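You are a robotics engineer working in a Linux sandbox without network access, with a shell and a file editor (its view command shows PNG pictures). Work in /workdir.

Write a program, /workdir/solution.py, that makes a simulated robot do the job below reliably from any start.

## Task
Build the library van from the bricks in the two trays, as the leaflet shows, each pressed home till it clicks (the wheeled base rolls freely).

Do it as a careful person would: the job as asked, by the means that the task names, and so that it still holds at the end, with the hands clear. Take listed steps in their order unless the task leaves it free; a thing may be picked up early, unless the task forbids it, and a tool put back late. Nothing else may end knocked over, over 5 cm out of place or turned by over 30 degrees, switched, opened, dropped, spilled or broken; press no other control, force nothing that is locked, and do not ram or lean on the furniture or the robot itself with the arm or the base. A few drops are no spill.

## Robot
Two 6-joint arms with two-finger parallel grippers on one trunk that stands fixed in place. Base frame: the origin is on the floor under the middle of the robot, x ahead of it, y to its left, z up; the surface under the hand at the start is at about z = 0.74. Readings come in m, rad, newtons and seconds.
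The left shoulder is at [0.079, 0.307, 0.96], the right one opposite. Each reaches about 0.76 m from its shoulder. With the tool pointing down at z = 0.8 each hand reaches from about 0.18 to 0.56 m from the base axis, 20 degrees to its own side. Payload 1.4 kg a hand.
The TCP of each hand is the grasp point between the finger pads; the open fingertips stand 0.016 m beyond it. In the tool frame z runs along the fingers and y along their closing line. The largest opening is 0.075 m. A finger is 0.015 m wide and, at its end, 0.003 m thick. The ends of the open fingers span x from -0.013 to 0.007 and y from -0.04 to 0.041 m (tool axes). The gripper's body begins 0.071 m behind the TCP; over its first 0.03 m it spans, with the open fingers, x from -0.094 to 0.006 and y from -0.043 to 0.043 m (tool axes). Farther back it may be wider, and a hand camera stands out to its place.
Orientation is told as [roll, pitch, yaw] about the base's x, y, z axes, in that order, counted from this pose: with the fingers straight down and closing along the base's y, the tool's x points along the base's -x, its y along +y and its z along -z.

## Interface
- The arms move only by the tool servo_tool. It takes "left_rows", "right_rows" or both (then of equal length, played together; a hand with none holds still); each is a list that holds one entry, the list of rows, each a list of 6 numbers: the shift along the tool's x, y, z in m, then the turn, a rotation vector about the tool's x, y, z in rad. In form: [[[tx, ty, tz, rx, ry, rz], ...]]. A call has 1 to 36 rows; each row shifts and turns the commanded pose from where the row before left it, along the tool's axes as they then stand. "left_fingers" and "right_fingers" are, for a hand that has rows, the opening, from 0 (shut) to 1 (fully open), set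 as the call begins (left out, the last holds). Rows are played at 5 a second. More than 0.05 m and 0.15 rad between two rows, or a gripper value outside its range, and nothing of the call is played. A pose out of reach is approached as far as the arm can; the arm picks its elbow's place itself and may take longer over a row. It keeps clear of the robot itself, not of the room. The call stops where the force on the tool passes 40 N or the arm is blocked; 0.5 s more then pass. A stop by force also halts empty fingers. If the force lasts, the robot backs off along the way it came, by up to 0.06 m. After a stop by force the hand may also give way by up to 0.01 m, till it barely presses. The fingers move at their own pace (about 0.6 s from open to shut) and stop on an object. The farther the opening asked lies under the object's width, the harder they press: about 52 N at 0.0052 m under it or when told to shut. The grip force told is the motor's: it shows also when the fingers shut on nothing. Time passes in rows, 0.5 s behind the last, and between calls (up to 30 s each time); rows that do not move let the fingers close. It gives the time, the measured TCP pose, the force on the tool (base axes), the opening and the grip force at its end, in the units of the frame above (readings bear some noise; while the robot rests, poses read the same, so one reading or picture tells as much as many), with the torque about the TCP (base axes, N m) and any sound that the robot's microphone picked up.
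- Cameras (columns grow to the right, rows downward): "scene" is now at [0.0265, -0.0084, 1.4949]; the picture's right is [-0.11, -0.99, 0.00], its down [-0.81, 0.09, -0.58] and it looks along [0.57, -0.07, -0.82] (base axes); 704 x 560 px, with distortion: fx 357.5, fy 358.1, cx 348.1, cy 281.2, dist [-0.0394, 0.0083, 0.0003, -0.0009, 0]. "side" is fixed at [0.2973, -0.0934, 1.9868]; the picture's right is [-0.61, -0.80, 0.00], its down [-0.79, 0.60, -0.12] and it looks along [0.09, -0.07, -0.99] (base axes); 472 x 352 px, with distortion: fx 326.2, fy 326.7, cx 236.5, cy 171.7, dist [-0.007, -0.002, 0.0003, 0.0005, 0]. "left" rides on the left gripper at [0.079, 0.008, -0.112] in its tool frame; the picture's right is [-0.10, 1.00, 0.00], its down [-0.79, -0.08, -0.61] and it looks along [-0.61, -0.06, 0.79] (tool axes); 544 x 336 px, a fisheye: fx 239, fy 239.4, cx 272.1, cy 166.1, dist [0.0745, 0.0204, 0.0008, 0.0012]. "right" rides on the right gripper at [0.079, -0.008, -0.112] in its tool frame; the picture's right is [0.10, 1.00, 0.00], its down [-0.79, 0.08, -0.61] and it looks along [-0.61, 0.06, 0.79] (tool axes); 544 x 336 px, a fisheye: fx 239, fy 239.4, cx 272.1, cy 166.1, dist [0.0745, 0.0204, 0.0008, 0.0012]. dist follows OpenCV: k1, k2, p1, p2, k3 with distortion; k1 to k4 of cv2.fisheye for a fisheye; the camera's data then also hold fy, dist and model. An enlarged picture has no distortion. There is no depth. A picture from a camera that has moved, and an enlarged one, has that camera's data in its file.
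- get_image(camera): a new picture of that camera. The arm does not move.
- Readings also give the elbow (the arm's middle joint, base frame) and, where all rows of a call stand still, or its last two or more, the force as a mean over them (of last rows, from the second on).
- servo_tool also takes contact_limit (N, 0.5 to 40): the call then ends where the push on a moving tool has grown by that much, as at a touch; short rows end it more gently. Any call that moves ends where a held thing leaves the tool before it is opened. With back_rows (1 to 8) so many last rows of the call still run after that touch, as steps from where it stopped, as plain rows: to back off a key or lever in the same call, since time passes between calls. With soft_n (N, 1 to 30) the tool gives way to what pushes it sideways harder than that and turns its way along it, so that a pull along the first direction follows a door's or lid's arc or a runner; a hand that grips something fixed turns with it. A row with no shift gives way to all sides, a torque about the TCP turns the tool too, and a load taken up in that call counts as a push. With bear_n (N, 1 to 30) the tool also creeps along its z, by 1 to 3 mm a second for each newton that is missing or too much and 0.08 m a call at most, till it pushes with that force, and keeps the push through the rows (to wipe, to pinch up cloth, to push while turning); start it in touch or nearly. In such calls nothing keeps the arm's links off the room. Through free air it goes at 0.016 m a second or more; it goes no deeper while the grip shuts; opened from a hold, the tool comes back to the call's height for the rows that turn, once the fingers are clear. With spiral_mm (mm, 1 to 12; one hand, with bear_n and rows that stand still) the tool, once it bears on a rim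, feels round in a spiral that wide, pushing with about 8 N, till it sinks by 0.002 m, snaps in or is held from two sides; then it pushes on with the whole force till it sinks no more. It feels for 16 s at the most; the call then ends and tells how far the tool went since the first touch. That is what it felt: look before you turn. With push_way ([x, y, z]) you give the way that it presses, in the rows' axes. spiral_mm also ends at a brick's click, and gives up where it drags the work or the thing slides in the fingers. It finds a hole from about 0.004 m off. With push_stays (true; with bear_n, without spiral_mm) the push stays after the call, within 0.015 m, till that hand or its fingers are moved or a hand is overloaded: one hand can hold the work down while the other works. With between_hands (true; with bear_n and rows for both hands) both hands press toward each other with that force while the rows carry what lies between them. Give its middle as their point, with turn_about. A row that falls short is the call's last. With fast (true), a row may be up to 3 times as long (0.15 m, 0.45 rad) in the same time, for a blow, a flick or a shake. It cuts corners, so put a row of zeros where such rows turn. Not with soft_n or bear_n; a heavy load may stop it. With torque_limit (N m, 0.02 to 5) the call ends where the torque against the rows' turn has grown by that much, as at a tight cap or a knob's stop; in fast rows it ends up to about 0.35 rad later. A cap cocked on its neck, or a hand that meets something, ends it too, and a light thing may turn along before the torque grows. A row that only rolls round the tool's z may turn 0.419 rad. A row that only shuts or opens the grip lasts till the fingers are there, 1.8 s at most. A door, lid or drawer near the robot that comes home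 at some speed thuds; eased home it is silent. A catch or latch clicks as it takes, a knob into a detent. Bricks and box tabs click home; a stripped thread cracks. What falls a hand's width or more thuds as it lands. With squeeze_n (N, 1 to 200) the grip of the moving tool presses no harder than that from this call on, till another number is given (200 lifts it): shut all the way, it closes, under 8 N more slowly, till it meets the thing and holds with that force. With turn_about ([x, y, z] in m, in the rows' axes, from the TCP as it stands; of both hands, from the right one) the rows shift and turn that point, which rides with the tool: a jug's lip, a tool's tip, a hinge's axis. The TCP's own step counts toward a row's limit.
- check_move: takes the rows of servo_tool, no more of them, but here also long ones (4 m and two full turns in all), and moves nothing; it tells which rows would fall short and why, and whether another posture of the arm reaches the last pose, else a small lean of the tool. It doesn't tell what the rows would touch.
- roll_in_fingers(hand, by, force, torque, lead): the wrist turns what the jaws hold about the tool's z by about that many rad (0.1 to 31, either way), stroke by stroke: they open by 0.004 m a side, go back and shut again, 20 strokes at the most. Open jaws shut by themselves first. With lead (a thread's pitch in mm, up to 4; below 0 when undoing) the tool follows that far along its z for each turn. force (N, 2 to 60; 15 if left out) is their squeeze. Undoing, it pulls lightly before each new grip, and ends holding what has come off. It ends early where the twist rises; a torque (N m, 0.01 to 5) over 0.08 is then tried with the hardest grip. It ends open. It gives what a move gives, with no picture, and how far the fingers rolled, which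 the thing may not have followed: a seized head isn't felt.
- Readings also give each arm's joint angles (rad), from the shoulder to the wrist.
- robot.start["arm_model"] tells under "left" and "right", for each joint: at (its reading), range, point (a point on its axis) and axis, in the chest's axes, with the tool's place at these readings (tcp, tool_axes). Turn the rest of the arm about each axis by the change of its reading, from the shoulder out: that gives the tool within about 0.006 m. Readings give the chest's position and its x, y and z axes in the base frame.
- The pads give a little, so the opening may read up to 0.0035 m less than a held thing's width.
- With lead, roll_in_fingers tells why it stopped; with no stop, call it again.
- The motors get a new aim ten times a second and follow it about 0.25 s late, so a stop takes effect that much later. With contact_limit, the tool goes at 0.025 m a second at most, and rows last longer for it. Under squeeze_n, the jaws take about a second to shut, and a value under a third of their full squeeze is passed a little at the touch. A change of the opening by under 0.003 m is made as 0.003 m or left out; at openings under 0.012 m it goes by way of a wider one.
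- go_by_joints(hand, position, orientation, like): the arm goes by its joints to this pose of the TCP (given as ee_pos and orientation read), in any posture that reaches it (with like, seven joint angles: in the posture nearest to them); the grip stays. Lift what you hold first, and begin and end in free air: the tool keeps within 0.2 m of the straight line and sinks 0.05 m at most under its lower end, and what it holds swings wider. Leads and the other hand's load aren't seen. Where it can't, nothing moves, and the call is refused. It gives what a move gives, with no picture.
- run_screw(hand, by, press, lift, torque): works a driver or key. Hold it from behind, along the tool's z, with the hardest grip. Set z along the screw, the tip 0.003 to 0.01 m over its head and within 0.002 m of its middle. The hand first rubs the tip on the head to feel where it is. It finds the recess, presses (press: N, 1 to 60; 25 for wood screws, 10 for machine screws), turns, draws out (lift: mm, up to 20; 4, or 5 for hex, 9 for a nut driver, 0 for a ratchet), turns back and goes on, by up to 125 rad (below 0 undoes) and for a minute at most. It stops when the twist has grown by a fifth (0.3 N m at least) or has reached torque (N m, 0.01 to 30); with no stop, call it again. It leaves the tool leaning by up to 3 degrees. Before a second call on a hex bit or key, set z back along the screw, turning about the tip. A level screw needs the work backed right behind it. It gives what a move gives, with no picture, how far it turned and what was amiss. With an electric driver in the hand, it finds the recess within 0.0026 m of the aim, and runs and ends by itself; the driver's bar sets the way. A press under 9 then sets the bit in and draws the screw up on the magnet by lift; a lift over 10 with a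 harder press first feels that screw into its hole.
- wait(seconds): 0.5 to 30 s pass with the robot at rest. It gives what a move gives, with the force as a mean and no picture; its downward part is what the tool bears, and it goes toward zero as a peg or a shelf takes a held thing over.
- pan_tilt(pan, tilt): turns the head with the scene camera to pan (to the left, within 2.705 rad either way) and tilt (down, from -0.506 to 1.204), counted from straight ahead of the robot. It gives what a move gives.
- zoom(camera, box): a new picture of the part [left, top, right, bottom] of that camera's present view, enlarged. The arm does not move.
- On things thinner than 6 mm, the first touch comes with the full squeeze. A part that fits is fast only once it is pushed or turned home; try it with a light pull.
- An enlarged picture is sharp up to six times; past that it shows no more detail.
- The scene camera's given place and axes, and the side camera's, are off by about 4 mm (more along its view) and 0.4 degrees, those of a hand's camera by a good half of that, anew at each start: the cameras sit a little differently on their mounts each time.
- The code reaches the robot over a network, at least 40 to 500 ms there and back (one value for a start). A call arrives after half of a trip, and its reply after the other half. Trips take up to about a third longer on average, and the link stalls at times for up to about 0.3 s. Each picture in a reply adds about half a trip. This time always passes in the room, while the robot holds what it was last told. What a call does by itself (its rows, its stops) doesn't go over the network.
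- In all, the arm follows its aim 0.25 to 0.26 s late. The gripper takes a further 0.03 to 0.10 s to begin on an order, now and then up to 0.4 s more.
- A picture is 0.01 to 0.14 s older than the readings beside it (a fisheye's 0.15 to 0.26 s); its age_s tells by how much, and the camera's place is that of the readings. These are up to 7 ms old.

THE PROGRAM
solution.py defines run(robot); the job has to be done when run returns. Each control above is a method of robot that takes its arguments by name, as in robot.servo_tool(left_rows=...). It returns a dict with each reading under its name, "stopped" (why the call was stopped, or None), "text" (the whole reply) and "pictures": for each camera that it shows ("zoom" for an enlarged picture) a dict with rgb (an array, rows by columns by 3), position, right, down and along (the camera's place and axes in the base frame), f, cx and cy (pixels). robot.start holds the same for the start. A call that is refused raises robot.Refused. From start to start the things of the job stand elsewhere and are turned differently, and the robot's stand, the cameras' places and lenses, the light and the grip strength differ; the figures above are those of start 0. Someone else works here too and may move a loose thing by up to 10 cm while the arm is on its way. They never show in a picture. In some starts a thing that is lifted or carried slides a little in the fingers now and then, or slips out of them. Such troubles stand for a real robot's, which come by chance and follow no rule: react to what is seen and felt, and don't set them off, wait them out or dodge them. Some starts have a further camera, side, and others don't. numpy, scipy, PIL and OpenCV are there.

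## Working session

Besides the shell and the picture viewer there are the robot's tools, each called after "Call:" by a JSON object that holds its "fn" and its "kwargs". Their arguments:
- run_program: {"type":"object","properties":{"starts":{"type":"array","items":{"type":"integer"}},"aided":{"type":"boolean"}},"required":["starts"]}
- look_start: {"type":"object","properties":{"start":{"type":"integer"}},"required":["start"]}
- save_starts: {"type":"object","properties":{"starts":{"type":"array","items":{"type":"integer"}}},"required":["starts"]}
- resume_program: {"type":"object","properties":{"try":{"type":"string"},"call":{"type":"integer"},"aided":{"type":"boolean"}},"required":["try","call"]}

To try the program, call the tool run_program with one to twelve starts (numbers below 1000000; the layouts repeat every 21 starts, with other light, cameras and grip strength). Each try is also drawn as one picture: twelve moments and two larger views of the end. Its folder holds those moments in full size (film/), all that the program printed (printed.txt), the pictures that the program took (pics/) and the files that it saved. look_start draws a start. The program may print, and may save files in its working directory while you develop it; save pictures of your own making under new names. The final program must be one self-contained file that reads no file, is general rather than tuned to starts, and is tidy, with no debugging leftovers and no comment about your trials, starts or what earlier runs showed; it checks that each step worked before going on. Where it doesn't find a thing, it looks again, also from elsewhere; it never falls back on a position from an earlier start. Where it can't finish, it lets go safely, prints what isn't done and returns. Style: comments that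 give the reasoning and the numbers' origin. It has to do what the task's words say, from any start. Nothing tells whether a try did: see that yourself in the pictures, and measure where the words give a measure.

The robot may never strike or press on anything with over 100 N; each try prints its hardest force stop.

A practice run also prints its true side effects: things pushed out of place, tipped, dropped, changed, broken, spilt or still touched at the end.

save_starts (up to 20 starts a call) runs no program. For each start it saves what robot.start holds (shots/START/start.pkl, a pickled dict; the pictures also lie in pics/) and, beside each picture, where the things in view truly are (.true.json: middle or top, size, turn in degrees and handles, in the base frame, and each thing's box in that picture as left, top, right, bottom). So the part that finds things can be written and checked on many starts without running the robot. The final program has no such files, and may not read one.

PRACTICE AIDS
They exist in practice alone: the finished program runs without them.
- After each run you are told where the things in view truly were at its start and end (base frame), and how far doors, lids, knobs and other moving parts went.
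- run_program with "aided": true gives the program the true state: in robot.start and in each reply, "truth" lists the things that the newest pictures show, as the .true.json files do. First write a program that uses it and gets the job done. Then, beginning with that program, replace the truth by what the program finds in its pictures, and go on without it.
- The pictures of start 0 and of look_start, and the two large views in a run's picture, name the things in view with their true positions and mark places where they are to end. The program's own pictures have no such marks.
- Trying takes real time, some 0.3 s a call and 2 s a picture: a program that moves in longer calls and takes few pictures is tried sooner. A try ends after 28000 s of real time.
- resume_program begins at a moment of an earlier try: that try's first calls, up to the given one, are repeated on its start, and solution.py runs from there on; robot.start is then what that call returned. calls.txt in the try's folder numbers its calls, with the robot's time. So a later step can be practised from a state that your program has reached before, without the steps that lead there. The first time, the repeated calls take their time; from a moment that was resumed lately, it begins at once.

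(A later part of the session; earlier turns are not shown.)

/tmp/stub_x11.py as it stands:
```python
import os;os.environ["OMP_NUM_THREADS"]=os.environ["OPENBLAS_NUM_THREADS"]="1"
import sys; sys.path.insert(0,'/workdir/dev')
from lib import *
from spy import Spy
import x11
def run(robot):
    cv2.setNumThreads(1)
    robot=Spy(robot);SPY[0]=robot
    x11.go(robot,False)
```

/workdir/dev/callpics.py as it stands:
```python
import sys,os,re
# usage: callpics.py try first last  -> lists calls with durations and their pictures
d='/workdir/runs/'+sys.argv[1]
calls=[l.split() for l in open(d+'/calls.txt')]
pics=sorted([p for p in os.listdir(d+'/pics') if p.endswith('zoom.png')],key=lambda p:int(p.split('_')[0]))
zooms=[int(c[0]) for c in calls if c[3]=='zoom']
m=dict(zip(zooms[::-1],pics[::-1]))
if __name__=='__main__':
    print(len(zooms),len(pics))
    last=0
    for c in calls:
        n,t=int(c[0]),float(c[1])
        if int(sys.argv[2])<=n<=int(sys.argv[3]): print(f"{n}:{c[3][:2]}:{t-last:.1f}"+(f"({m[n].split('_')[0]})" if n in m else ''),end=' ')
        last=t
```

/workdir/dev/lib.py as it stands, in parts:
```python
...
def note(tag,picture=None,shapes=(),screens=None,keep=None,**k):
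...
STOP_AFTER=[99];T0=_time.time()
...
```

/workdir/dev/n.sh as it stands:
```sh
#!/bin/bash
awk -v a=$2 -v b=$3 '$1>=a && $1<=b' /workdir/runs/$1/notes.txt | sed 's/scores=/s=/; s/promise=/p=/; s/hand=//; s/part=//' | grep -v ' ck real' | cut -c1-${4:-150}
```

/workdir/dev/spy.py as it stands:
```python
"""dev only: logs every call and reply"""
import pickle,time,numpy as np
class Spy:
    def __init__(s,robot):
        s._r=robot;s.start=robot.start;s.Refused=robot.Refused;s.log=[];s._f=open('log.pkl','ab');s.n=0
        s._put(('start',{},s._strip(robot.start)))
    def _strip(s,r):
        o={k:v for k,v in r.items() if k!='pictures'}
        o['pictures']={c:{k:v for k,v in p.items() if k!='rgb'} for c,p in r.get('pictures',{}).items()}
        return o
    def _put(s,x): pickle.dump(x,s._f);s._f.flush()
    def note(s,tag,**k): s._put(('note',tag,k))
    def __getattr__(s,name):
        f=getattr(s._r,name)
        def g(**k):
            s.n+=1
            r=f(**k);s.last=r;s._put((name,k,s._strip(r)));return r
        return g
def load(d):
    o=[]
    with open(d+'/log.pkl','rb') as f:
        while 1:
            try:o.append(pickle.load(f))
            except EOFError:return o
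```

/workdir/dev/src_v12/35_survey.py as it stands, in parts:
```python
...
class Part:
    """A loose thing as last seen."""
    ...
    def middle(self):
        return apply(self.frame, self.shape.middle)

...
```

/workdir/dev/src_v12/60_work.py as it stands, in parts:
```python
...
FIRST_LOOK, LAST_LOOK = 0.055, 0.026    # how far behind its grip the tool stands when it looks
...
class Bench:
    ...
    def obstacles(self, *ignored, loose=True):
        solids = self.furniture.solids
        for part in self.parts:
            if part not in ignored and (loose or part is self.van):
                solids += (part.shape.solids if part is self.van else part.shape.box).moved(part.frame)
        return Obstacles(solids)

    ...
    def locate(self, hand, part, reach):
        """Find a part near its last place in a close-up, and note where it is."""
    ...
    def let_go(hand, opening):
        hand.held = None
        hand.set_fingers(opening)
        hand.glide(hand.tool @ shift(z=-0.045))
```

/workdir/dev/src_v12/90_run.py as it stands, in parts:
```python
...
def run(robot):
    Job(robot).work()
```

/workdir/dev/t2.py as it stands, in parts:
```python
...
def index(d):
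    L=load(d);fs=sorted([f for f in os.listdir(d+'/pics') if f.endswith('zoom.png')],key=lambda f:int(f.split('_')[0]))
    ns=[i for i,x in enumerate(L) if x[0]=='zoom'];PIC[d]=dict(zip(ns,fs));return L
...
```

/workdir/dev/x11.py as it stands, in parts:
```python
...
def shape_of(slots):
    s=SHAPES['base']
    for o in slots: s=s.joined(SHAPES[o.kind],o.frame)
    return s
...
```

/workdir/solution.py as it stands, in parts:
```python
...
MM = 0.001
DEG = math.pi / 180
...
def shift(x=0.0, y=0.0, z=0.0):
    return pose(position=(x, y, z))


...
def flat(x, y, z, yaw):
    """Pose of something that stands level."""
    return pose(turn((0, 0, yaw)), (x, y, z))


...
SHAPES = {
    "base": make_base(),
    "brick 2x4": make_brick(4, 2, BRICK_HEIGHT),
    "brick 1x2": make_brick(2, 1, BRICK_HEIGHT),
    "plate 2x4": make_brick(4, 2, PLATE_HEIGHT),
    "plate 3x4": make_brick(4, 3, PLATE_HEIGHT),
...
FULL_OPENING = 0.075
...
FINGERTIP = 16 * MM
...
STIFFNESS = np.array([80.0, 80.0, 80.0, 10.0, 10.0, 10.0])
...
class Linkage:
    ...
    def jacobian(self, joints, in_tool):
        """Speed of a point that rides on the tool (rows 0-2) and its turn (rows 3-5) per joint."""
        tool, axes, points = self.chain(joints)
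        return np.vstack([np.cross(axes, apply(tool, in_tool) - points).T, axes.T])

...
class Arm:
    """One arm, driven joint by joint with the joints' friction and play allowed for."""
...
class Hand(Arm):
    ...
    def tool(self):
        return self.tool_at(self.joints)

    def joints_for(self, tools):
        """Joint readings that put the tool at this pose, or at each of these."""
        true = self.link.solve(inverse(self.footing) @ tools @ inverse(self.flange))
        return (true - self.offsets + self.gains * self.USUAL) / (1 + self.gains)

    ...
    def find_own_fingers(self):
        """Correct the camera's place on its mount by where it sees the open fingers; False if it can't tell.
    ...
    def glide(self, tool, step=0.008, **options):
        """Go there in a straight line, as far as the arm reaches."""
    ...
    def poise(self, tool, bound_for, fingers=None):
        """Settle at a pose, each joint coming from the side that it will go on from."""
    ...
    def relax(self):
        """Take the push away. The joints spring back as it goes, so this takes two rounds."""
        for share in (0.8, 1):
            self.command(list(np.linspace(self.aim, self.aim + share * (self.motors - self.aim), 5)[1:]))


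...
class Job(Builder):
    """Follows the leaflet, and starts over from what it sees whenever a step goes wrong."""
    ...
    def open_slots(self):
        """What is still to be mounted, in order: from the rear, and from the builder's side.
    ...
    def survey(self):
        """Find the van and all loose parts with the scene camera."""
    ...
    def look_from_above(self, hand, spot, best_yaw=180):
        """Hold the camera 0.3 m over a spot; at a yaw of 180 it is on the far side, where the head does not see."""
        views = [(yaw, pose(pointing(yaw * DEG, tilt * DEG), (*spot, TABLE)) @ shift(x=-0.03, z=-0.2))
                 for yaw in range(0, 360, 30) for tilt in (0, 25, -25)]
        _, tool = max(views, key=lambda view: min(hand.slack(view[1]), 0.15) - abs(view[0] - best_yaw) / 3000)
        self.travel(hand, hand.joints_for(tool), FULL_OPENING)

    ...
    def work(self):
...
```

View /tmp/m.png

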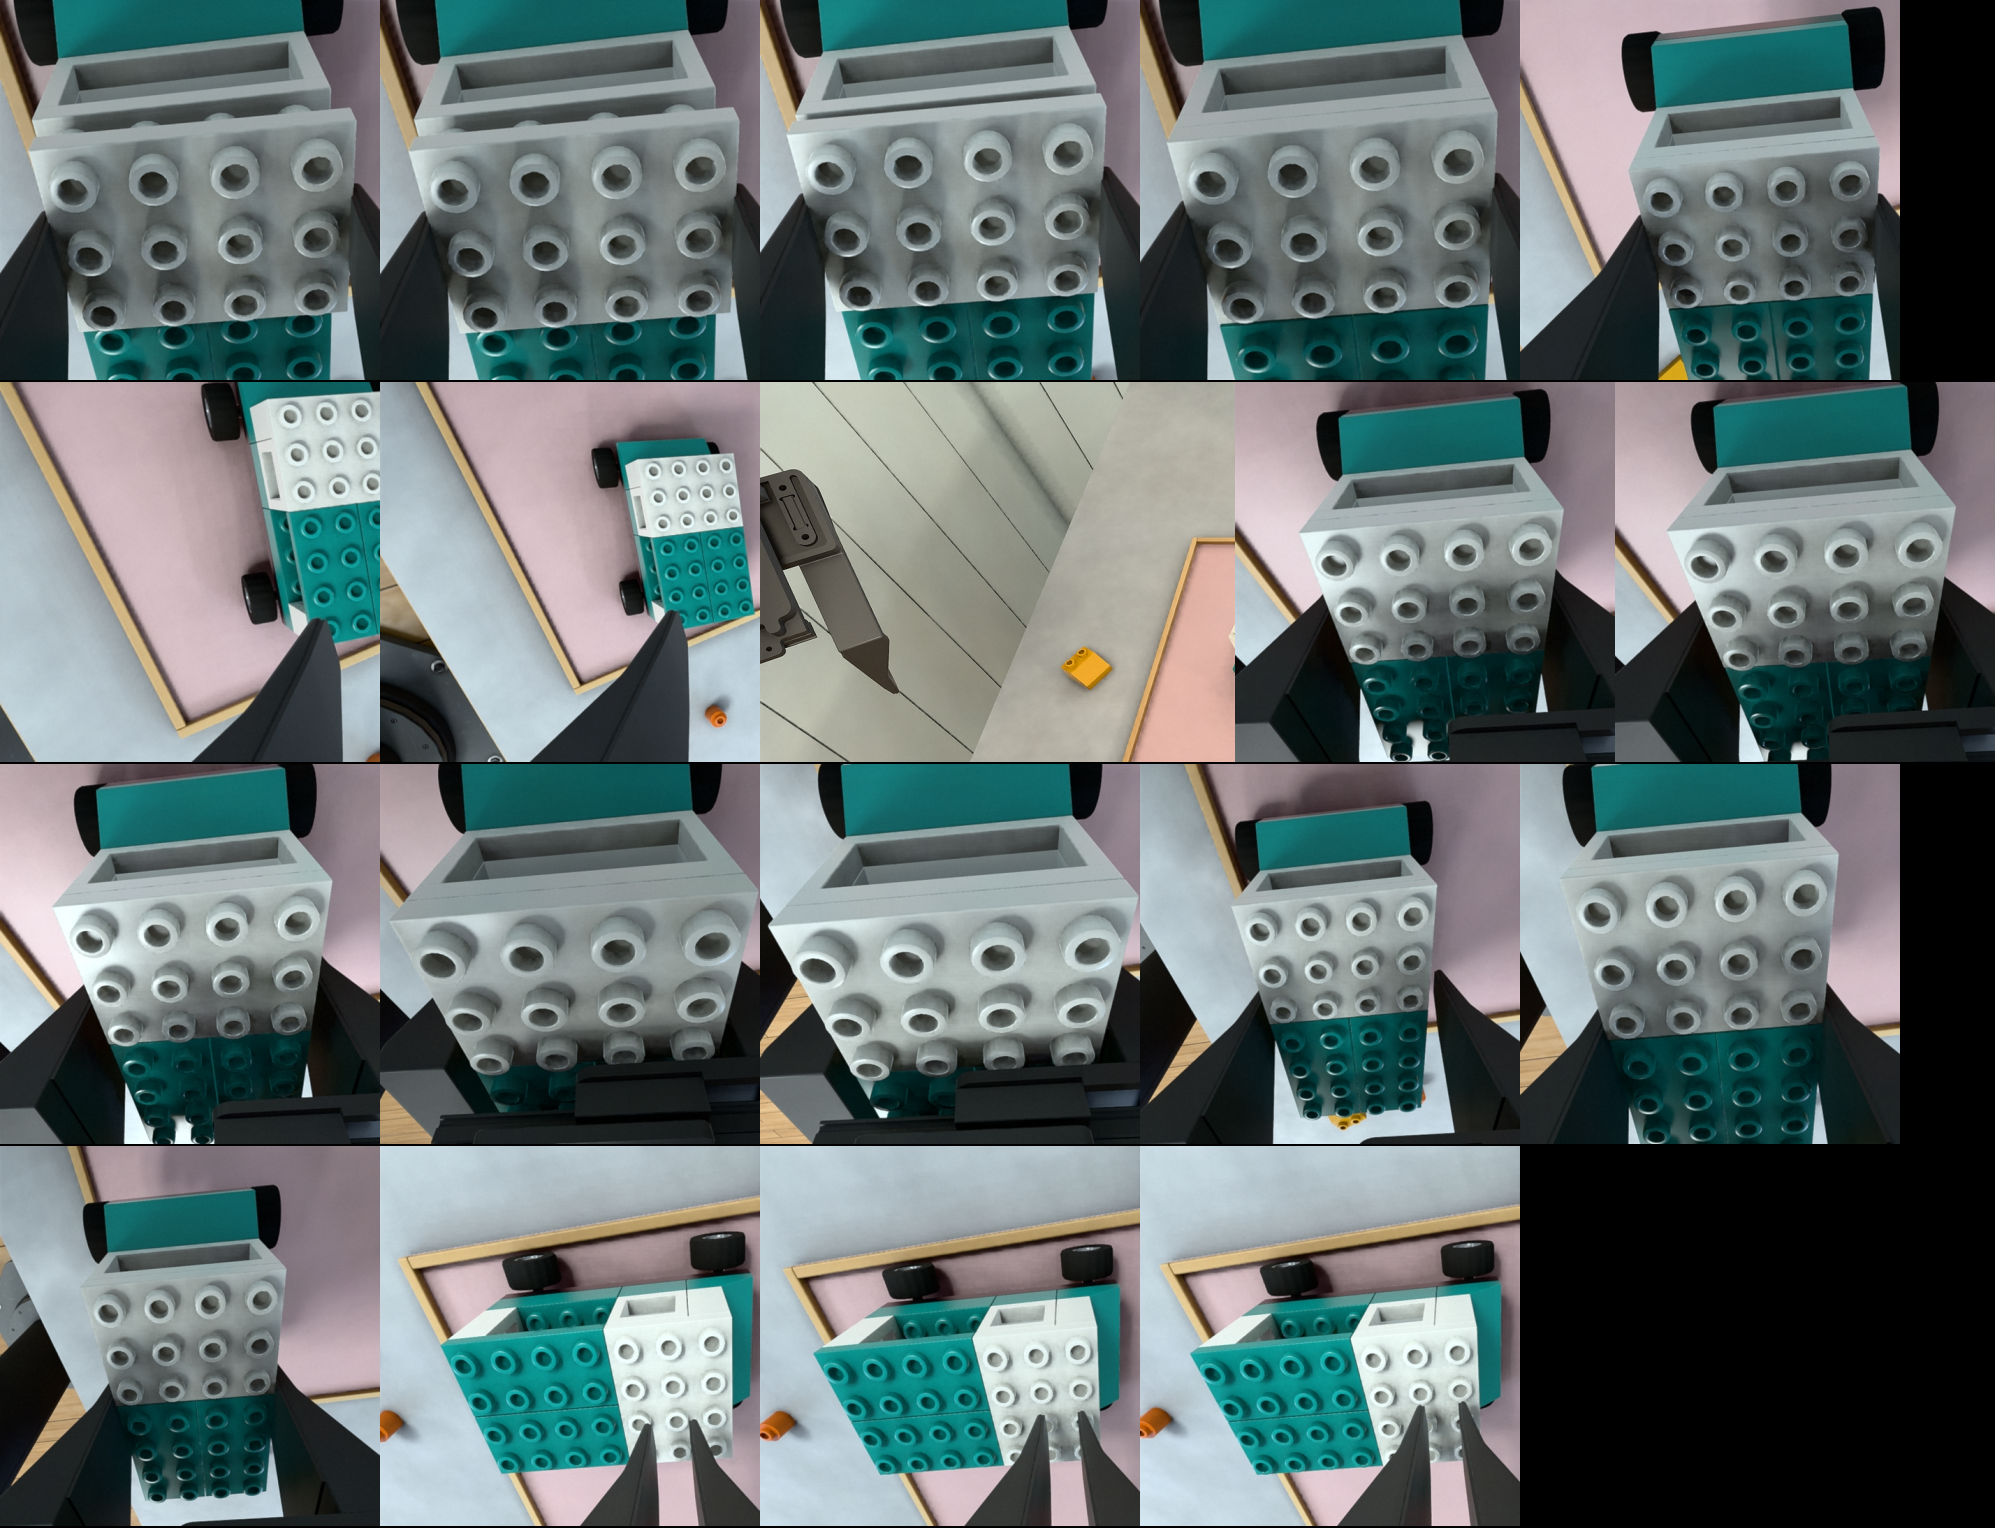

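```bash
cd /workdir; python - <<'EOF'
import sys,subprocess
sys.argv=['','066_start237']; sys.path.insert(0,'/workdir/dev')
import callpics as c
ns=[n for n in sorted(c.m) if 484<=n<=511 or 1225<=n<=1253]
print(ns)
subprocess.run(['python','/workdir/dev/mont.py','/tmp/m.png','6','320']+[c.d+'/pics/'+c.m[n] for n in ns])
EOF
python dev/callpics.py 066_start237 1215 1256; echo;  python dev/callpics.py 066_start237 1335 1364; grep -n "def upright_grips" -A45 src/50_plan.py; grep -n "let_go\|FIRST_LOOK\|LAST_LOOK" src/*.py; sed -n 230,262p src/35_survey.py
```

```text
[484, 486, 489, 492, 495, 497, 499, 507, 509, 511, 1225, 1227, 1230, 1233, 1236, 1239, 1241, 1243, 1249]
618 618
1215:se:2.7 1216:zo:0.3(1284) 1217:zo:0.5(1285) 1218:se:4.0 1219:zo:0.3(1287) 1220:se:3.2 1221:zo:0.3(1289) 1222:se:3.7 1223:zo:0.3(1291) 1224:se:3.2 1225:zo:0.2(1293) 1226:se:3.2 1227:zo:0.4(1295) 1228:se:2.7 1229:se:3.2 1230:zo:0.3(1298) 1231:se:2.0 1232:se:1.6 1233:zo:0.2(1301) 1234:se:2.2 1235:se:2.7 1236:zo:0.3(1304) 1237:se:9.3 1238:se:1.4 1239:zo:0.3(1307) 1240:se:3.0 1241:zo:0.3(1309) 1242:se:3.1 1243:zo:0.2(1311) 1244:se:2.8 1245:se:2.0 1246:se:2.0 1247:se:1.7 1248:se:2.5 1249:zo:0.2(1317) 1250:se:2.4 1251:se:1.8 1252:se:2.8 1253:se:3.2 1254:pa:1.2 1255:zo:0.3(1323) 1256:zo:0.4(1324) 
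618 618
1335:se:2.2 1336:se:2.8 1337:zo:0.3(1406) 1338:se:2.6 1339:zo:0.2(1408) 1340:se:3.6 1341:zo:0.3(1410) 1342:se:2.9 1343:se:2.4 1344:se:3.2 1345:se:1.6 1346:se:1.5 1347:se:2.2 1348:se:6.4 1349:zo:0.3(1419) 1350:se:3.4 1351:zo:0.3(1421) 1352:se:3.0 1353:zo:0.2(1423) 1354:se:2.9 1355:se:2.3 1356:se:2.2 1357:se:2.2 1358:se:2.1 1359:se:1.8 1360:se:2.8 1361:se:5.1 1362:pa:1.3 1363:zo:0.3(1433) 1364:zo:0.3(1434) 126:def upright_grips(kind):
127-    return grips_for(kind, 0, (0,), (0,), (0,), (0, 2.5, -2.5, 8, -8))
128-
129-
130-def lean_costs(part, grips):
131-    """A leaning part's grips lean with it, so a fingertip may meet the table, or the prop under the raised side."""
132-    tips = np.array([apply(part.frame @ grip.tool, [(x, side * (grip.width / 2 + 7 * MM), FINGERTIP)
133-                                                    for x in (-FINGER[0, 2], FINGER_FRONT) for side in (-1, 1)])
134-                     for grip in grips])
135-    uphill = ((part.middle - tips) @ unit(part.up * (1, 1, 0))).max(1)
136-    return np.where(tips[..., 2].min(1) > part.bottom - MM, np.maximum(uphill, 0) / (3 * MM), np.inf)
137-
138-
139-def rolling_grips(part):
140-    """The steeply tilted grips from which the tool, tilting the other way, brings the part's top upward."""
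141-    grips = grips_for(part.kind, part.rest, (45, 40, 50, 35, -35, -40, -45), (0,), (0,))
142-    lying = Part(part.colour, part.kind, part.shape.rests[part.rest])
143-    return [grip for grip in grips if rolled(lying, grip, 90)[2, 2] > lying.frame[2, 2] + 0.5]
144-
145-
146-def rolled(part, grip, angle):
147-    """The part's pose once the tool has swung that far (degrees) about its closing line, past the upright."""
148-    tool = part.frame @ grip.tool
149-    return tool @ spin(y=-np.sign(tool[2, 0]) * angle * DEG) @ inverse(grip.tool)
src/60_work.py:8:FIRST_LOOK, LAST_LOOK = 0.055, 0.026    # how far behind its grip the tool stands when it looks
src/60_work.py:218:        self.travel(hand, hand.joints_for(tools[0] @ shift(z=-FIRST_LOOK)), FULL_OPENING)
src/60_work.py:226:            hand.poise(tool @ shift(z=-LAST_LOOK), tool, opening)
src/60_work.py:306:        self.let_go(hand, self.opening_for(hand.tool, hand.opening, self.obstacles(part))[0])
src/60_work.py:310:    def let_go(hand, opening):
src/70_fetch.py:19:    slack = np.minimum(hand.link.slack(joints) - 0.06, hand.slack(tools @ shift(z=-FIRST_LOOK)) - 0.02)
src/70_fetch.py:218:        self.travel(hand, hand.joints_for(shift(z=0.015) @ tools[0] @ shift(z=-FIRST_LOOK)), FULL_OPENING)
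src/70_fetch.py:221:        hand.poise(start @ shift(z=-LAST_LOOK), start, 0)
src/70_fetch.py:226:        hand.glide(hand.tool @ shift(z=-FIRST_LOOK))
src/80_mount.py:430:        self.let_go(hand, hand.opening + 8 * MM)
src/90_run.py:135:                self.let_go(hand, 0.03)
src/90_run.py:142:                self.let_go(hand, hand.opening + 0.01)
    @property
    def rest(self):
        return self.shape.rest_at(self.frame)

    @property
    def bottom(self):
        return apply(self.frame, self.shape.corners)[:, 2].min()

    @property
    def perched(self):
        """Whether it lies on the van."""
        return self.bottom > TABLE + DECK_BOTTOM

    @property
    def up(self):
        """The normal of its uppermost side."""
        return self.frame[:3, :3] @ self.shape.rests[self.rest][2, :3]

    @property
    def leaning(self):
        """Whether it leans on something, such as a tray's rim."""
        return self.up[2] < math.cos(8 * DEG)

    def overlaps(self, other):
        inner = box_points(self.shape.middle + (self.shape.box.hulls[0] - self.shape.middle) * 0.75, 5 * MM)
        space = other.shape.bodies if other.kind == "base" else other.shape.box     # with a window's opening
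        return space.distance(apply(inverse(other.frame) @ self.frame, inner)).min() < -MM

    def on_each_side(self):
        return [Part(self.colour, self.kind, rest, self.shape) for rest in self.shape.rests]


def distinct_yaws(model):
```

View /tmp/m.png

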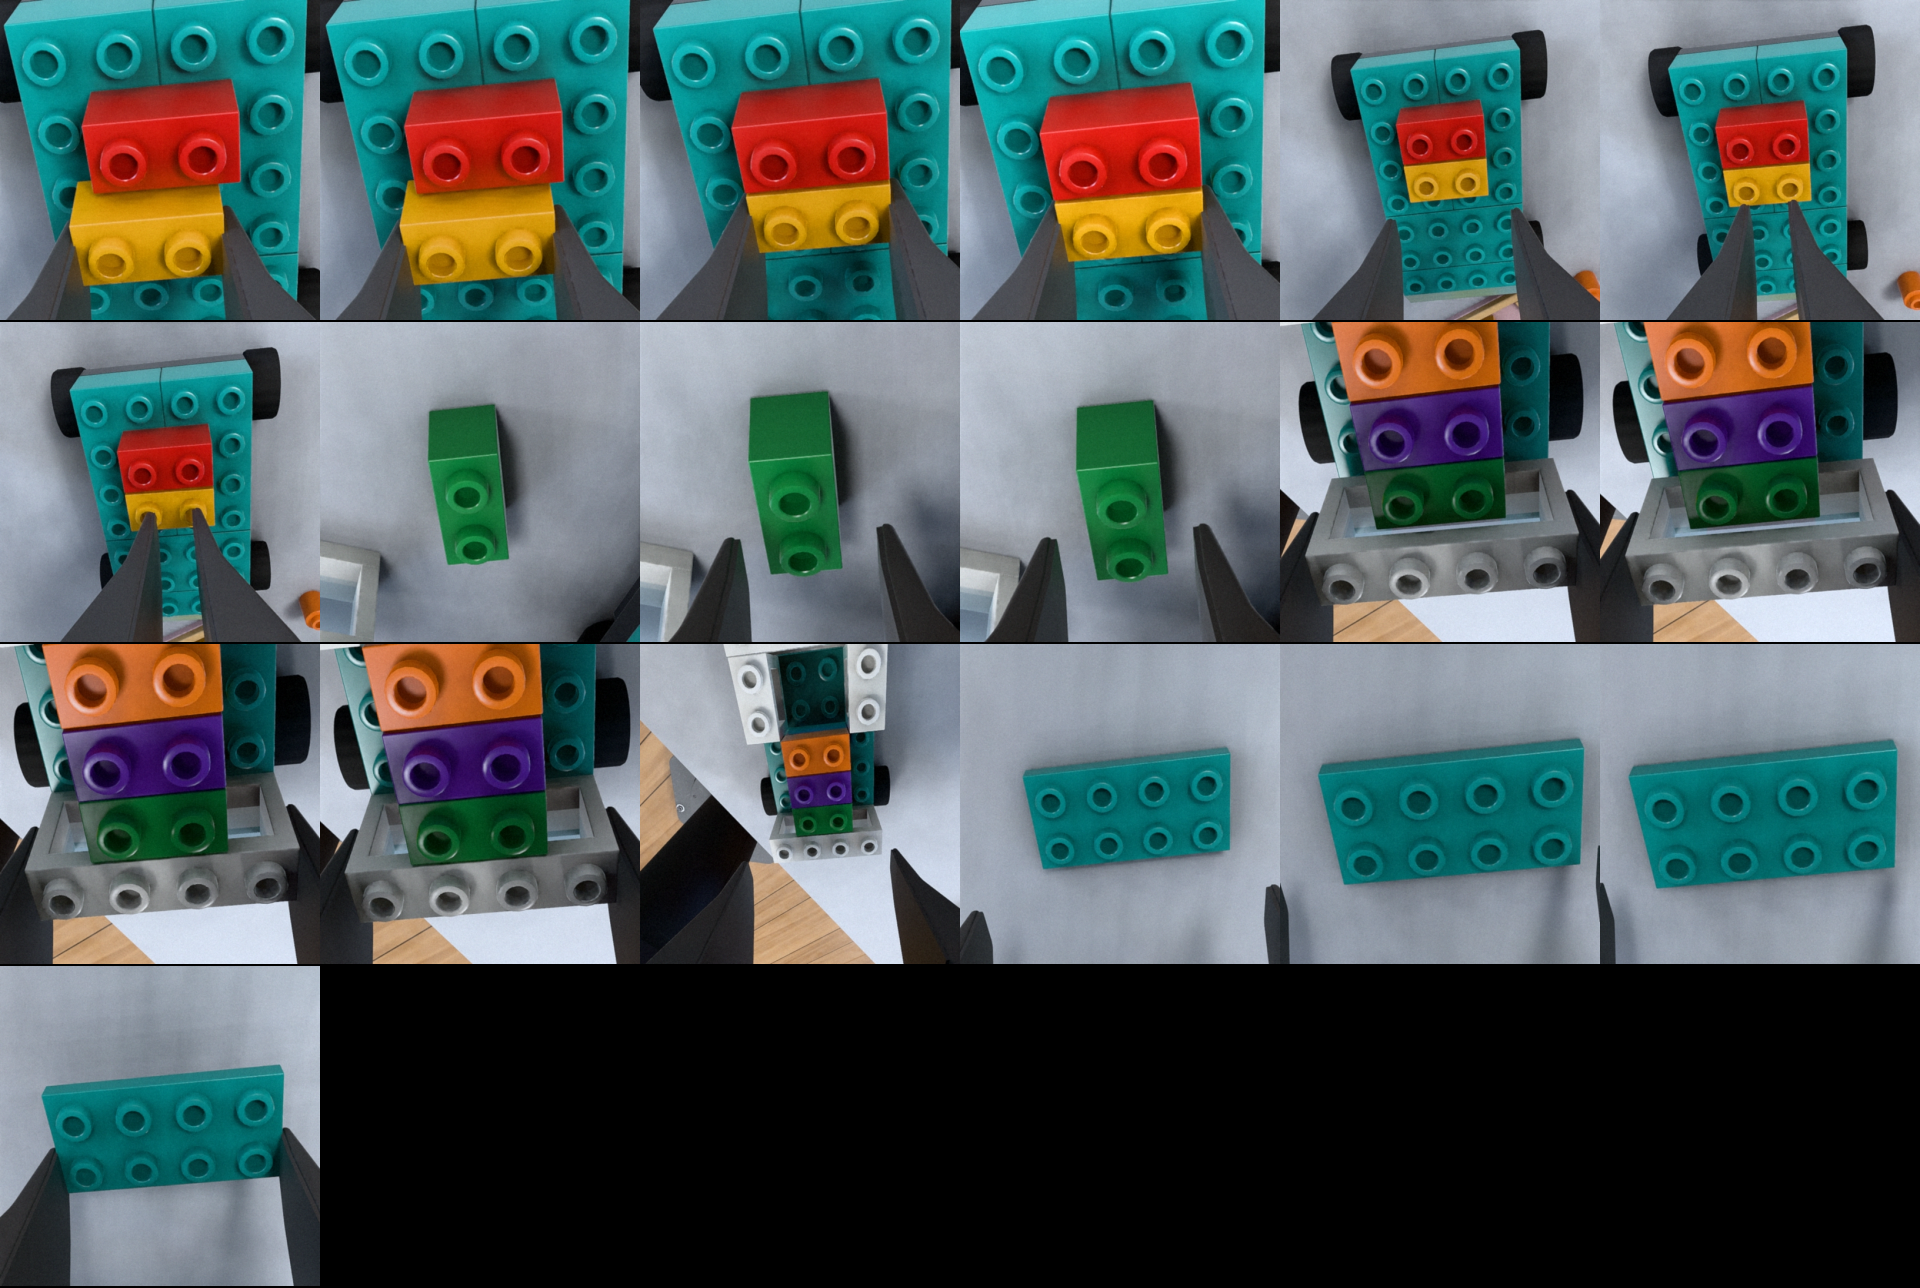

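```bash
cd /workdir && python - <<'EOF'
def sub(f,a,b):
    s=open(f).read(); assert s.count(a)==1,(f,a,s.count(a)); open(f,'w').write(s.replace(a,b))
sub('src/35_survey.py','''    @property
    def perched(self):''','''    @property
    def built(self):
        """The height of what has been built on it, which a hand has to come and go over."""
        return self.shape.high[2] - SHAPES[self.kind].high[2]

    @property
    def perched(self):''')
sub('src/60_work.py','hand.joints_for(tools[0] @ shift(z=-FIRST_LOOK)), FULL_OPENING)','hand.joints_for(tools[0] @ shift(z=-FIRST_LOOK - part.built)), FULL_OPENING)')
sub('src/60_work.py','hand.poise(tool @ shift(z=-LAST_LOOK), tool, opening)','hand.poise(tool @ shift(z=-LAST_LOOK - part.built), tool, opening)')
sub('src/60_work.py','self.obstacles(part))[0])\n        self.locate(hand, part, 9 * MM)','self.obstacles(part))[0], part.built)\n        self.locate(hand, part, 9 * MM)')
sub('src/60_work.py','def let_go(hand, opening):','def let_go(hand, opening, farther=0.0):')
sub('src/60_work.py','hand.glide(hand.tool @ shift(z=-0.045))','hand.glide(hand.tool @ shift(z=-0.045 - farther))')
EOF
cat > dev/x12.py <<'EOF'
# dev only: listens at the press on the white plate, then has the roofed van carried back to its site
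from lib import *
import pickle
from x11 import shape_of
def van(r): return [(x['centre'],x['yaw'],x['tilt']) for x in r.get('truth',[]) if 'wheel' in x['name']]
def go(robot):
    r=robot.start; print('start',r['time'],r.get('heard'),r['left_ee_pos'],r['left_contact_force'],van(r))
    for _ in range(3):
        now=robot.wait(seconds=0.5); print('wait',now['time'],now.get('heard'),now['left_ee_pos'],now['left_contact_force'],van(now),flush=True)
    robot.start=pickle.load(open('/workdir/shots/239/start.pkl','rb')); job=Job(robot)
    for h in job.hands: h.read(r); h.aim=h.motors
    job.mounted=job.open_slots()[:17]
    job.builder=hand=job.hands[0]
    hand.aim=hand.motors-27*hand.link.jacobian(hand.joints,(0,0,0.016))[2]/STIFFNESS
    hand.read(now); hand.relax(); job.let_go(hand,hand.opening+8*MM); hand.glide(shift(z=0.04)@hand.tool)
    job.van=Part('black','base',shape=shape_of(job.mounted)); job.survey(); hand.find_own_fingers()
    for yaw in (60,300,180): job.look_from_above(hand,job.van.middle[:2],yaw); job.locate(hand,job.van,0.025)
    x=0.468 if job.van.frame[0,3]>0.508 else job.van.frame[0,3]+0.045
    job.site=flat(x,0.288,job.van.frame[2,3],87*DEG); print('site',job.site[:3,3],job.van.frame[:3,3],job.sounds)
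    read=Arm.read; last=[None]
    def noting(self,reply):
        read(self,reply); v=van(reply)
        if v and v!=last[0]: last[0]=v; note('VAN',v=v,tip=float(self.tool[2,3]-FINGERTIP),opening=self.opening)
    Arm.read=noting
    job.checked=16; job.sounds.clear(); STOP_AFTER[0]=18
    try: job.work()
    except Enough: pass
EOF
sed 's/x11.go(robot,False)/x12.go(robot)/; s/import x11/import x12/' /tmp/stub_x11.py > solution.py; python -c "import solution"
```

```text
(no output)
```

Call:
{"fn": "resume_program", "kwargs": {"try": "066_start239", "call": 1250, "aided": true}}

```text
start 239: the program ran to its end; ended at 2692 s after 170 calls; force stops 1, the hardest at 45 N; side effects: none; picture: runs/073_start239/film.png
truly, at the start (base frame, m): black wheeled base middle [0.58, 0.006, 0.758], turned 165.0 degrees; teal two-by-four brick middle [0.553, -0.528, 0.752], turned -28.0 degrees; teal two-by-four brick middle [0.646, -0.339, 0.758], turned -79.0 degrees; teal two-by-four brick middle [0.609, 0.338, 0.758], turned -76.0 degrees; teal two-by-four sloped brick middle [0.43, 0.005, 0.752], turned -179.0 degrees; red one-by-two brick middle [0.68, 0.4, 0.758], turned -156.0 degrees; yellow one-by-two brick middle [0.575, 0.253, 0.758], turned -77.0 degrees; blue one-by-two brick middle [0.374, 0.374, 0.752], turned 158.0 degrees; green one-by-two brick middle [0.432, -0.215, 0.758], turned 148.0 degrees; purple one-by-two brick middle [0.431, -0.354, 0.758], turned 78.0 degrees; orange one-by-two brick middle [0.56, 0.407, 0.758], turned 169.0 degrees; white one-by-two window frame middle [0.531, -0.088, 0.761], turned 141.0 degrees; white one-by-two window frame middle [0.361, -0.37, 0.761], turned 89.0 degrees; white one-by-four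 window frame middle [0.576, -0.32, 0.767], turned -174.0 degrees; white one-by-four window frame middle [0.701, 0.011, 0.761], turned -57.0 degrees; teal two-by-four building plate middle [0.595, 0.133, 0.745], turned -115.0 degrees
truly, at the end (base frame, m): black wheeled base middle [0.46, 0.286, 0.767], turned -93.0 degrees; teal two-by-four brick middle [0.479, 0.317, 0.792], turned -93.0 degrees; teal two-by-four brick middle [0.461, 0.27, 0.793], turned -3.0 degrees; teal two-by-four brick middle [0.448, 0.319, 0.794], turned -93.0 degrees; teal two-by-four sloped brick middle [0.459, 0.238, 0.793], turned -93.0 degrees; red one-by-two brick middle [0.465, 0.326, 0.812], turned -3.0 degrees; yellow one-by-two brick middle [0.464, 0.31, 0.812], turned 177.0 degrees; blue one-by-two brick middle [0.463, 0.294, 0.812], turned -3.0 degrees; green one-by-two brick middle [0.466, 0.326, 0.831], turned 176.0 degrees; purple one-by-two brick middle [0.465, 0.31, 0.831], turned -3.0 degrees; orange one-by-two brick middle [0.465, 0.294, 0.831], turned 177.0 degrees; white one-by-two window frame middle [0.439, 0.271, 0.823], turned 87.0 degrees; white one-by-two window frame middle [0.487, 0.268, 0.82], turned 87.0 degrees; white one-by-four window frame middle [0.461, 0.246, 0.822], turned 177.0 degrees; white one-by-four window frame middle [0.467, 0.342, 0.821], turned -3.0 degrees; teal two-by-four building plate middle [0.451, 0.319, 0.845], turned -93.0 degrees
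start 2341.1 None [0.4688, 0.276, 0.8443] [-1.9, 0.6, 29.8] [([0.472, 0.253, 0.764], 86.0, 0)]
wait 2341.7 click [0.4728, 0.2762, 0.8506] [-0.7, 0.0, 6.5] [([0.472, 0.253, 0.764], 86.0, 0)]
wait 2342.9 None [0.4733, 0.2765, 0.8515] [-1.2, 0.4, 5.9] [([0.472, 0.253, 0.764], 86.0, 0)]
wait 2344.0 None [0.4733, 0.2766, 0.8515] [-0.5, 0.6, 4.7] [([0.472, 0.253, 0.764], 86.0, 0)]
site [0.468 0.288 0.746] [0.544 0.263 0.746] []
The white plate 3x4 at (1.5, 0) has given no click of its own, but it has been pressed and sits flush.
```

```bash
cd /workdir; python - <<'EOF'
import sys; sys.path.insert(0,'dev')
import spy
L=spy.load('runs/073_start239')
for i,(n,k,r) in enumerate(L[:8]): print(i,n,r.get('stopped'),r.get('left_ee_pos'),r.get('left_contact_force'),[(x['centre'],x['tilt']) for x in r.get('truth',[]) if 'wheel' in x['name']])
print(L[1][2]['text']); print([k for k in L[1][2]])
for i,(n,k,r) in enumerate(L):
    if r.get('stopped'): print(i,n,r['stopped'])
EOF
bash dev/n.sh 073_start239 24 110 150 | grep -v "over miss" | head -90
```

```text
0 start None [0.4688, 0.276, 0.8443] [-1.9, 0.6, 29.8] [([0.472, 0.253, 0.764], 0)]
1 wait stopped (left hand): the force on the tool passed its limit at 45 N (the readings are from after the stop); the commanded pose is now the measured one [0.4728, 0.2762, 0.8506] [-0.7, 0.0, 6.5] [([0.472, 0.253, 0.764], 0)]
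2 wait None [0.4733, 0.2765, 0.8515] [-1.2, 0.4, 5.9] [([0.472, 0.253, 0.764], 0)]
3 wait None [0.4733, 0.2766, 0.8515] [-0.5, 0.6, 4.7] [([0.472, 0.253, 0.764], 0)]
4 servo_tool None [0.488, 0.2804, 0.8875] [0.5, 1.2, -3.5] [([0.495, 0.261, 0.797], 6)]
5 servo_tool None [0.4995, 0.2824, 0.9373] [0.0, 0.7, -4.6] [([0.517, 0.268, 0.846], 14)]
6 servo_tool None [0.5038, 0.2837, 0.9467] [0.5, 0.5, -2.8] [([0.533, 0.267, 0.764], 0)]
7 servo_tool None [0.4901, 0.273, 1.0606] [-1.7, 0.7, -1.7] [([0.533, 0.267, 0.764], 0)]
time: 2341.7
left_ee_pos: [0.4728, 0.2762, 0.8506]
left_orientation: [0.035, -0.012, -1.616]
left_contact_force: [-0.7, 0.0, 6.5]
left_mean force: [-1.16, 1.96, 35.12]
left_torque: [-0.23, -0.26, -0.02]
left_grip_width: 0.0627
left_grasp_force: 54.9
left_joint angles: [0.161, 0.607, 0.0, 1.55, 0.949, 1.564, -1.456]
left_elbow: [0.2279, 0.273, 1.177]
right_ee_pos: [0.2952, -0.4317, 1.0523]
right_orientation: [-0.007, -0.323, -0.501]
right_contact_force: [-0.3, -0.4, -0.1]
right_mean force: [0.21, 0.11, 0.18]
right_torque: [-0.04, 0.01, -0.03]
right_grip_width: 0.0448
right_grasp_force: 0.1
right_joint angles: [-0.506, -0.101, 0.0, 1.625, 1.295, 1.576, -0.003]
right_elbow: [0.054, -0.297, 1.2232]
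chest position: [-0.0001, 0.0, 0.9601]
chest axes: [[1.0, 0.0, 0.0002], [0.0, 1.0, 0.0001], [-0.0002, -0.0001, 1.0]]
head pan, tilt: [0.0, 1.002]
heard: click
stops so far: 1, the hardest at 45 N
stopped (left hand): the force on the tool passed its limit at 45 N (the readings are from after the stop); the commanded pose is now the measured one
['stopped', 'text', 'time', 'left_ee_pos', 'left_orientation', 'left_contact_force', 'left_mean force', 'left_torque', 'left_grip_width', 'left_grasp_force', 'left_joint angles', 'left_elbow', 'right_ee_pos', 'right_orientation', 'right_contact_force', 'right_mean force', 'right_torque', 'right_grip_width', 'right_grasp_force', 'right_joint angles', 'right_elbow', 'chest position', 'chest axes', 'head pan, tilt', 'heard', 'stops so far', 'stopped (left hand)', 'truth', 'pictures']
1 wait stopped (left hand): the force on the tool passed its limit at 45 N (the readings are from after the stop); the commanded pose is now the measured one
24 locate left black base score=0.456 miss=[-4.2 -0.3 -1.5 -0.2 -0.2 -0.1]
24 travel left route=1 room=26
27 locate left black base score=0.546 miss=[4.0 1.2 -1.3 0.2 -0.4 -0.3]
27 PICK left black base cost=0 reach=0.485
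27 travel left route=1 room=26
28 VAN v=[([0.533, 0.267, 0.764], 97.0, 0)] tip=0.883 opening=0.0748
30 locate left black base score=0.561 miss=[1.7 0.3 -0.6 -0.3 -0.0 0.3]
32 locate left black base score=0.532 miss=[-0.4 0.9 0.3 0.0 0.0 -0.1]
32   above miss=[1.1 2.4 -87.9 -0.3 -0.1 -0.5] room=5.7
34 locate left black base score=0.528 miss=[0.4 -1.1 0.9 -0.2 0.1 0.0]
34   above miss=[-0.6 -1.0 -87.2 0.2 0.1 -0.2] room=5.7
35   at grip miss=[-0.6 -0.4 -3.4 0.3 0.1 -0.2] force=[0.6 -1.1 1.4]
36   at grip miss=[-0.7 0.1 -3.4 0.1 0.1 -0.2] force=[5 -1.4 3.7]
37 VAN v=[([0.533, 0.269, 0.764], 97.0, 0)] tip=0.768 opening=0.075
37   at grip miss=[-0.6 -0.0 -2.3 -0.1 -0.0 -0.0] force=[6.2 -1.6 4.6]
38   shut miss=[-0.3 -1.0 -2.3 0.1 0.0 -0.0] force=[4 0.4 4.5] opening=0.0633
39 VAN v=[([0.529, 0.27, 0.78], 97.0, 1)] tip=0.785 opening=0.0633
40 hold score=0.345 miss=[1.0 0.0 -2.2 -0.0 -0.1 -0.1] opening=0.0633 hold=[-0.7 -0.0 37.5 -180.0 0.0 -0.0]
40 PUT left black base at=[468.0 288.0 745.7 -0.0 -0.0 -93.0]
40 travel left route=2 room=18.1
41 VAN v=[([0.455, 0.29, 0.808], -111.0, 0)] tip=0.814 opening=0.0633
42 VAN v=[([0.458, 0.295, 0.789], -92.0, 1)] tip=0.794 opening=0.0633
43 hold score=0.351 miss=[0.2 0.1 -0.1 0.1 -0.1 -0.1] opening=0.0633 hold=[0.3 -0.0 39.7 180.0 0.2 -0.0]
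44 VAN v=[([0.458, 0.293, 0.77], -92.0, 0)] tip=0.775 opening=0.0633
44   down miss=[-0.9 -0.2 -6.0 0.1 -0.1 -0.4] force=[-2.5 0.2 3]
45 VAN v=[([0.461, 0.293, 0.767], -93.0, 4)] tip=0.775 opening=0.075
47 locate left black base score=0.544 miss=[-1.0 2.1 3.0 -3.8 0.1 -1.0]
47 FINISH slot=white plate 3x4 at (1.5, 0) at=[0.0 0.0 26.8 127.3 -127.3 -0.0] opening=0.013
47 travel left route=1 room=22
49 locate left black base score=0.557 miss=[-0.2 -1.2 1.0 0.0 -0.3 0.1]
51 locate left black base score=0.528 miss=[0.4 -1.0 0.1 -0.1 0.0 -0.1]
53 locate left black base score=0.523 miss=[-0.6 0.6 0.2 0.1 0.1 0.1]
54 VAN v=[([0.461, 0.294, 0.767], -93.0, 4)] tip=0.851 opening=0.0129
56 VAN v=[([0.461, 0.292, 0.767], -93.0, 4)] tip=0.842 opening=0.0132
56   press n=27 force=[0.6 -0.7 28.2]
57 VAN v=[([0.46, 0.292, 0.767], -93.0, 4)] tip=0.84 opening=0.0132
57   press n=30 force=[2.2 0 30.2]
58   press n=33 force=[-1.7 0.3 32.4]
61 FINISH slot=white plate 3x4 at (1.5, 0) at=[16.0 8.0 26.8 127.3 -127.3 -0.0] opening=0.013
61 travel left route=1 room=20.3
63 locate left black base score=0.552 miss=[3.1 0.2 -1.2 -0.0 -0.0 -0.1]
65 locate left black base score=0.537 miss=[-2.2 -0.2 0.5 0.1 0.1 0.2]
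67 locate left black base score=0.538 miss=[0.1 -1.4 -0.5 -0.2 -0.0 -0.1]
68 VAN v=[([0.46, 0.291, 0.767], -93.0, 4)] tip=0.849 opening=0.0129
69 VAN v=[([0.46, 0.289, 0.767], -93.0, 4)] tip=0.848 opening=0.0129
70   press n=27 force=[-0.9 -0.3 27.4]
71   press n=30 force=[-0.6 -0.4 29.6]
72   press n=33 force=[-0.1 1 32.4]
74 VAN v=[([0.46, 0.288, 0.767], -93.0, 4)] tip=0.848 opening=0.0129
75 FINISH slot=white plate 3x4 at (1.5, 0) at=[-16.0 -8.0 26.8 127.3 -127.3 -0.0] opening=0.013
75 travel left route=1 room=22
77 locate left black base score=0.531 miss=[4.3 1.5 0.4 -0.0 -0.0 0.0]
79 locate left black base score=0.52 miss=[0.8 -0.7 1.1 0.0 -0.0 -0.0]
80 VAN v=[([0.46, 0.287, 0.767], -93.0, 4)] tip=0.851 opening=0.0129
82   press n=27 force=[-2.9 -0.2 25.8]
83   press n=30 force=[-1.2 -0.5 28.7]
84   press n=33 force=[-3.1 -0.2 29.7]
86 VAN v=[([0.46, 0.286, 0.767], -93.0, 4)] tip=0.849 opening=0.0129
87 FINISH slot=white plate 3x4 at (1.5, 0) at=[16.0 -8.0 26.8 127.3 -127.3 -0.0] opening=0.013
87 travel left route=1 room=21.8
89 locate left black base score=0.558 miss=[0.7 0.4 -0.8 -0.0 -0.0 0.0]
91 locate left black base score=0.544 miss=[-0.0 0.1 0.0 0.1 -0.1 0.1]
93 locate left black base score=0.527 miss=[0.5 -0.4 0.2 -0.0 0.1 -0.2]
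94 VAN v=[([0.46, 0.287, 0.767], -93.0, 4)] tip=0.849 opening=0.0129
96 VAN v=[([0.46, 0.286, 0.767], -93.0, 4)] tip=0.841 opening=0.0129
96   press n=27 force=[-0.5 0.5 27.8]
97   press n=30 force=[-3.9 0.6 28.3]
98   press n=33 force=[-3.7 0 30.2]
101 FINISH slot=white plate 3x4 at (1.5, 0) at=[-16.0 8.0 26.8 127.3 -127.3 -0.0] opening=0.013
101 travel left route=1 room=21.5
103 locate left black base score=0.538 miss=[2.1 -0.3 -0.7 -0.2 0.3 -0.1]
105 locate left black base score=0.533 miss=[-2.2 1.1 1.8 0.4 -0.3 0.3]
107 locate left black base score=0.525 miss=[-0.0 -1.2 -0.4 -0.2 0.1 -0.0]
110   press n=27 force=[-1.7 -0.4 27.3]
```

```bash
cd /workdir && cp solution.py /tmp/stub_x12.py && cat > solution.py <<'EOF'
import time
def run(robot):
    time.sleep(1.5)
    for _ in range(2):
        r=robot.servo_tool(left_rows=[[[0]*6]*2]); print(r['time'],r['stopped'],r.get('heard'),r.get('stops so far'),r['left_ee_pos'],r['left_contact_force'])
        print(r['text'][r['text'].index('head pan'):])
EOF
grep -h -B2 -A1 "STOPPED.*force on" runs/0[3-6]*/notes.txt | grep -v "^--" | grep "press\|STOPPED" | cut -c1-110 | head -50
```

```text
94 STOPPED why=stopped in row 10 (right hand): the force on the tool passed its limit at 40 N (the readings ar
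94   press n=27 force=[-0.8 -0.5 4.3]
239 STOPPED why=stopped in row 9 (left hand): the force on the tool passed its limit at 40 N (the readings are
239   press n=27 force=[0 0 4]
118 STOPPED why=stopped in row 9 (right hand): the force on the tool passed its limit at 40 N (the readings ar
118   press n=27 force=[-0.7 -0.3 4.7]
2400 STOPPED why=stopped in row 7 (right hand): the force on the tool passed its limit at 50 N (the readings a
2400   press n=27 force=[1.1 0.8 5.9]
150 STOPPED why=stopped in row 6 (left hand): the force on the tool passed its limit at 43 N (the readings are
1282 STOPPED why=stopped in row 9 (left hand): the force on the tool passed its limit at 40 N (the readings ar
1282   press n=27 force=[-1 0.4 3.7]
1311 STOPPED why=stopped in row 8 (right hand): the force on the tool passed its limit at 43 N (the readings a
1315 STOPPED why=stopped in row 8 (right hand): the force on the tool passed its limit at 42 N (the readings a
1320 STOPPED why=stopped in row 11 (right hand): the force on the tool passed its limit at 41 N (the readings 
1324 STOPPED why=stopped in row 11 (right hand): the force on the tool passed its limit at 43 N (the readings 
1328 STOPPED why=stopped in row 11 (right hand): the force on the tool passed its limit at 42 N (the readings 
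1332 STOPPED why=stopped in row 11 (right hand): the force on the tool passed its limit at 42 N (the readings 
1336 STOPPED why=stopped in row 11 (right hand): the force on the tool passed its limit at 42 N (the readings 
1340 STOPPED why=stopped in row 12 (right hand): the force on the tool passed its limit at 42 N (the readings 
1277 STOPPED why=stopped in row 7 (right hand): the force on the tool passed its limit at 40 N (the readings a
175 STOPPED why=stopped in row 10 (left hand): the force on the tool passed its limit at 45 N (the readings ar
175   press n=27 force=[0.8 -0.7 3.8]
1260   press n=27 force=[-2.6 -1.5 26.3]
1262 STOPPED why=stopped in row 11 (right hand): the force on the tool passed its limit at 42 N (the readings 
1262   press n=33 force=[-1 0.2 6.4]
663   press n=9 force=[0.2 -0.4 9.8]
664   press n=21 force=[0.1 -0.9 20.5]
665 STOPPED why=stopped in row 12 (right hand): the force on the tool passed its limit at 40 N (the readings a
665   press n=33 force=[-0.2 0.3 4.6]
```

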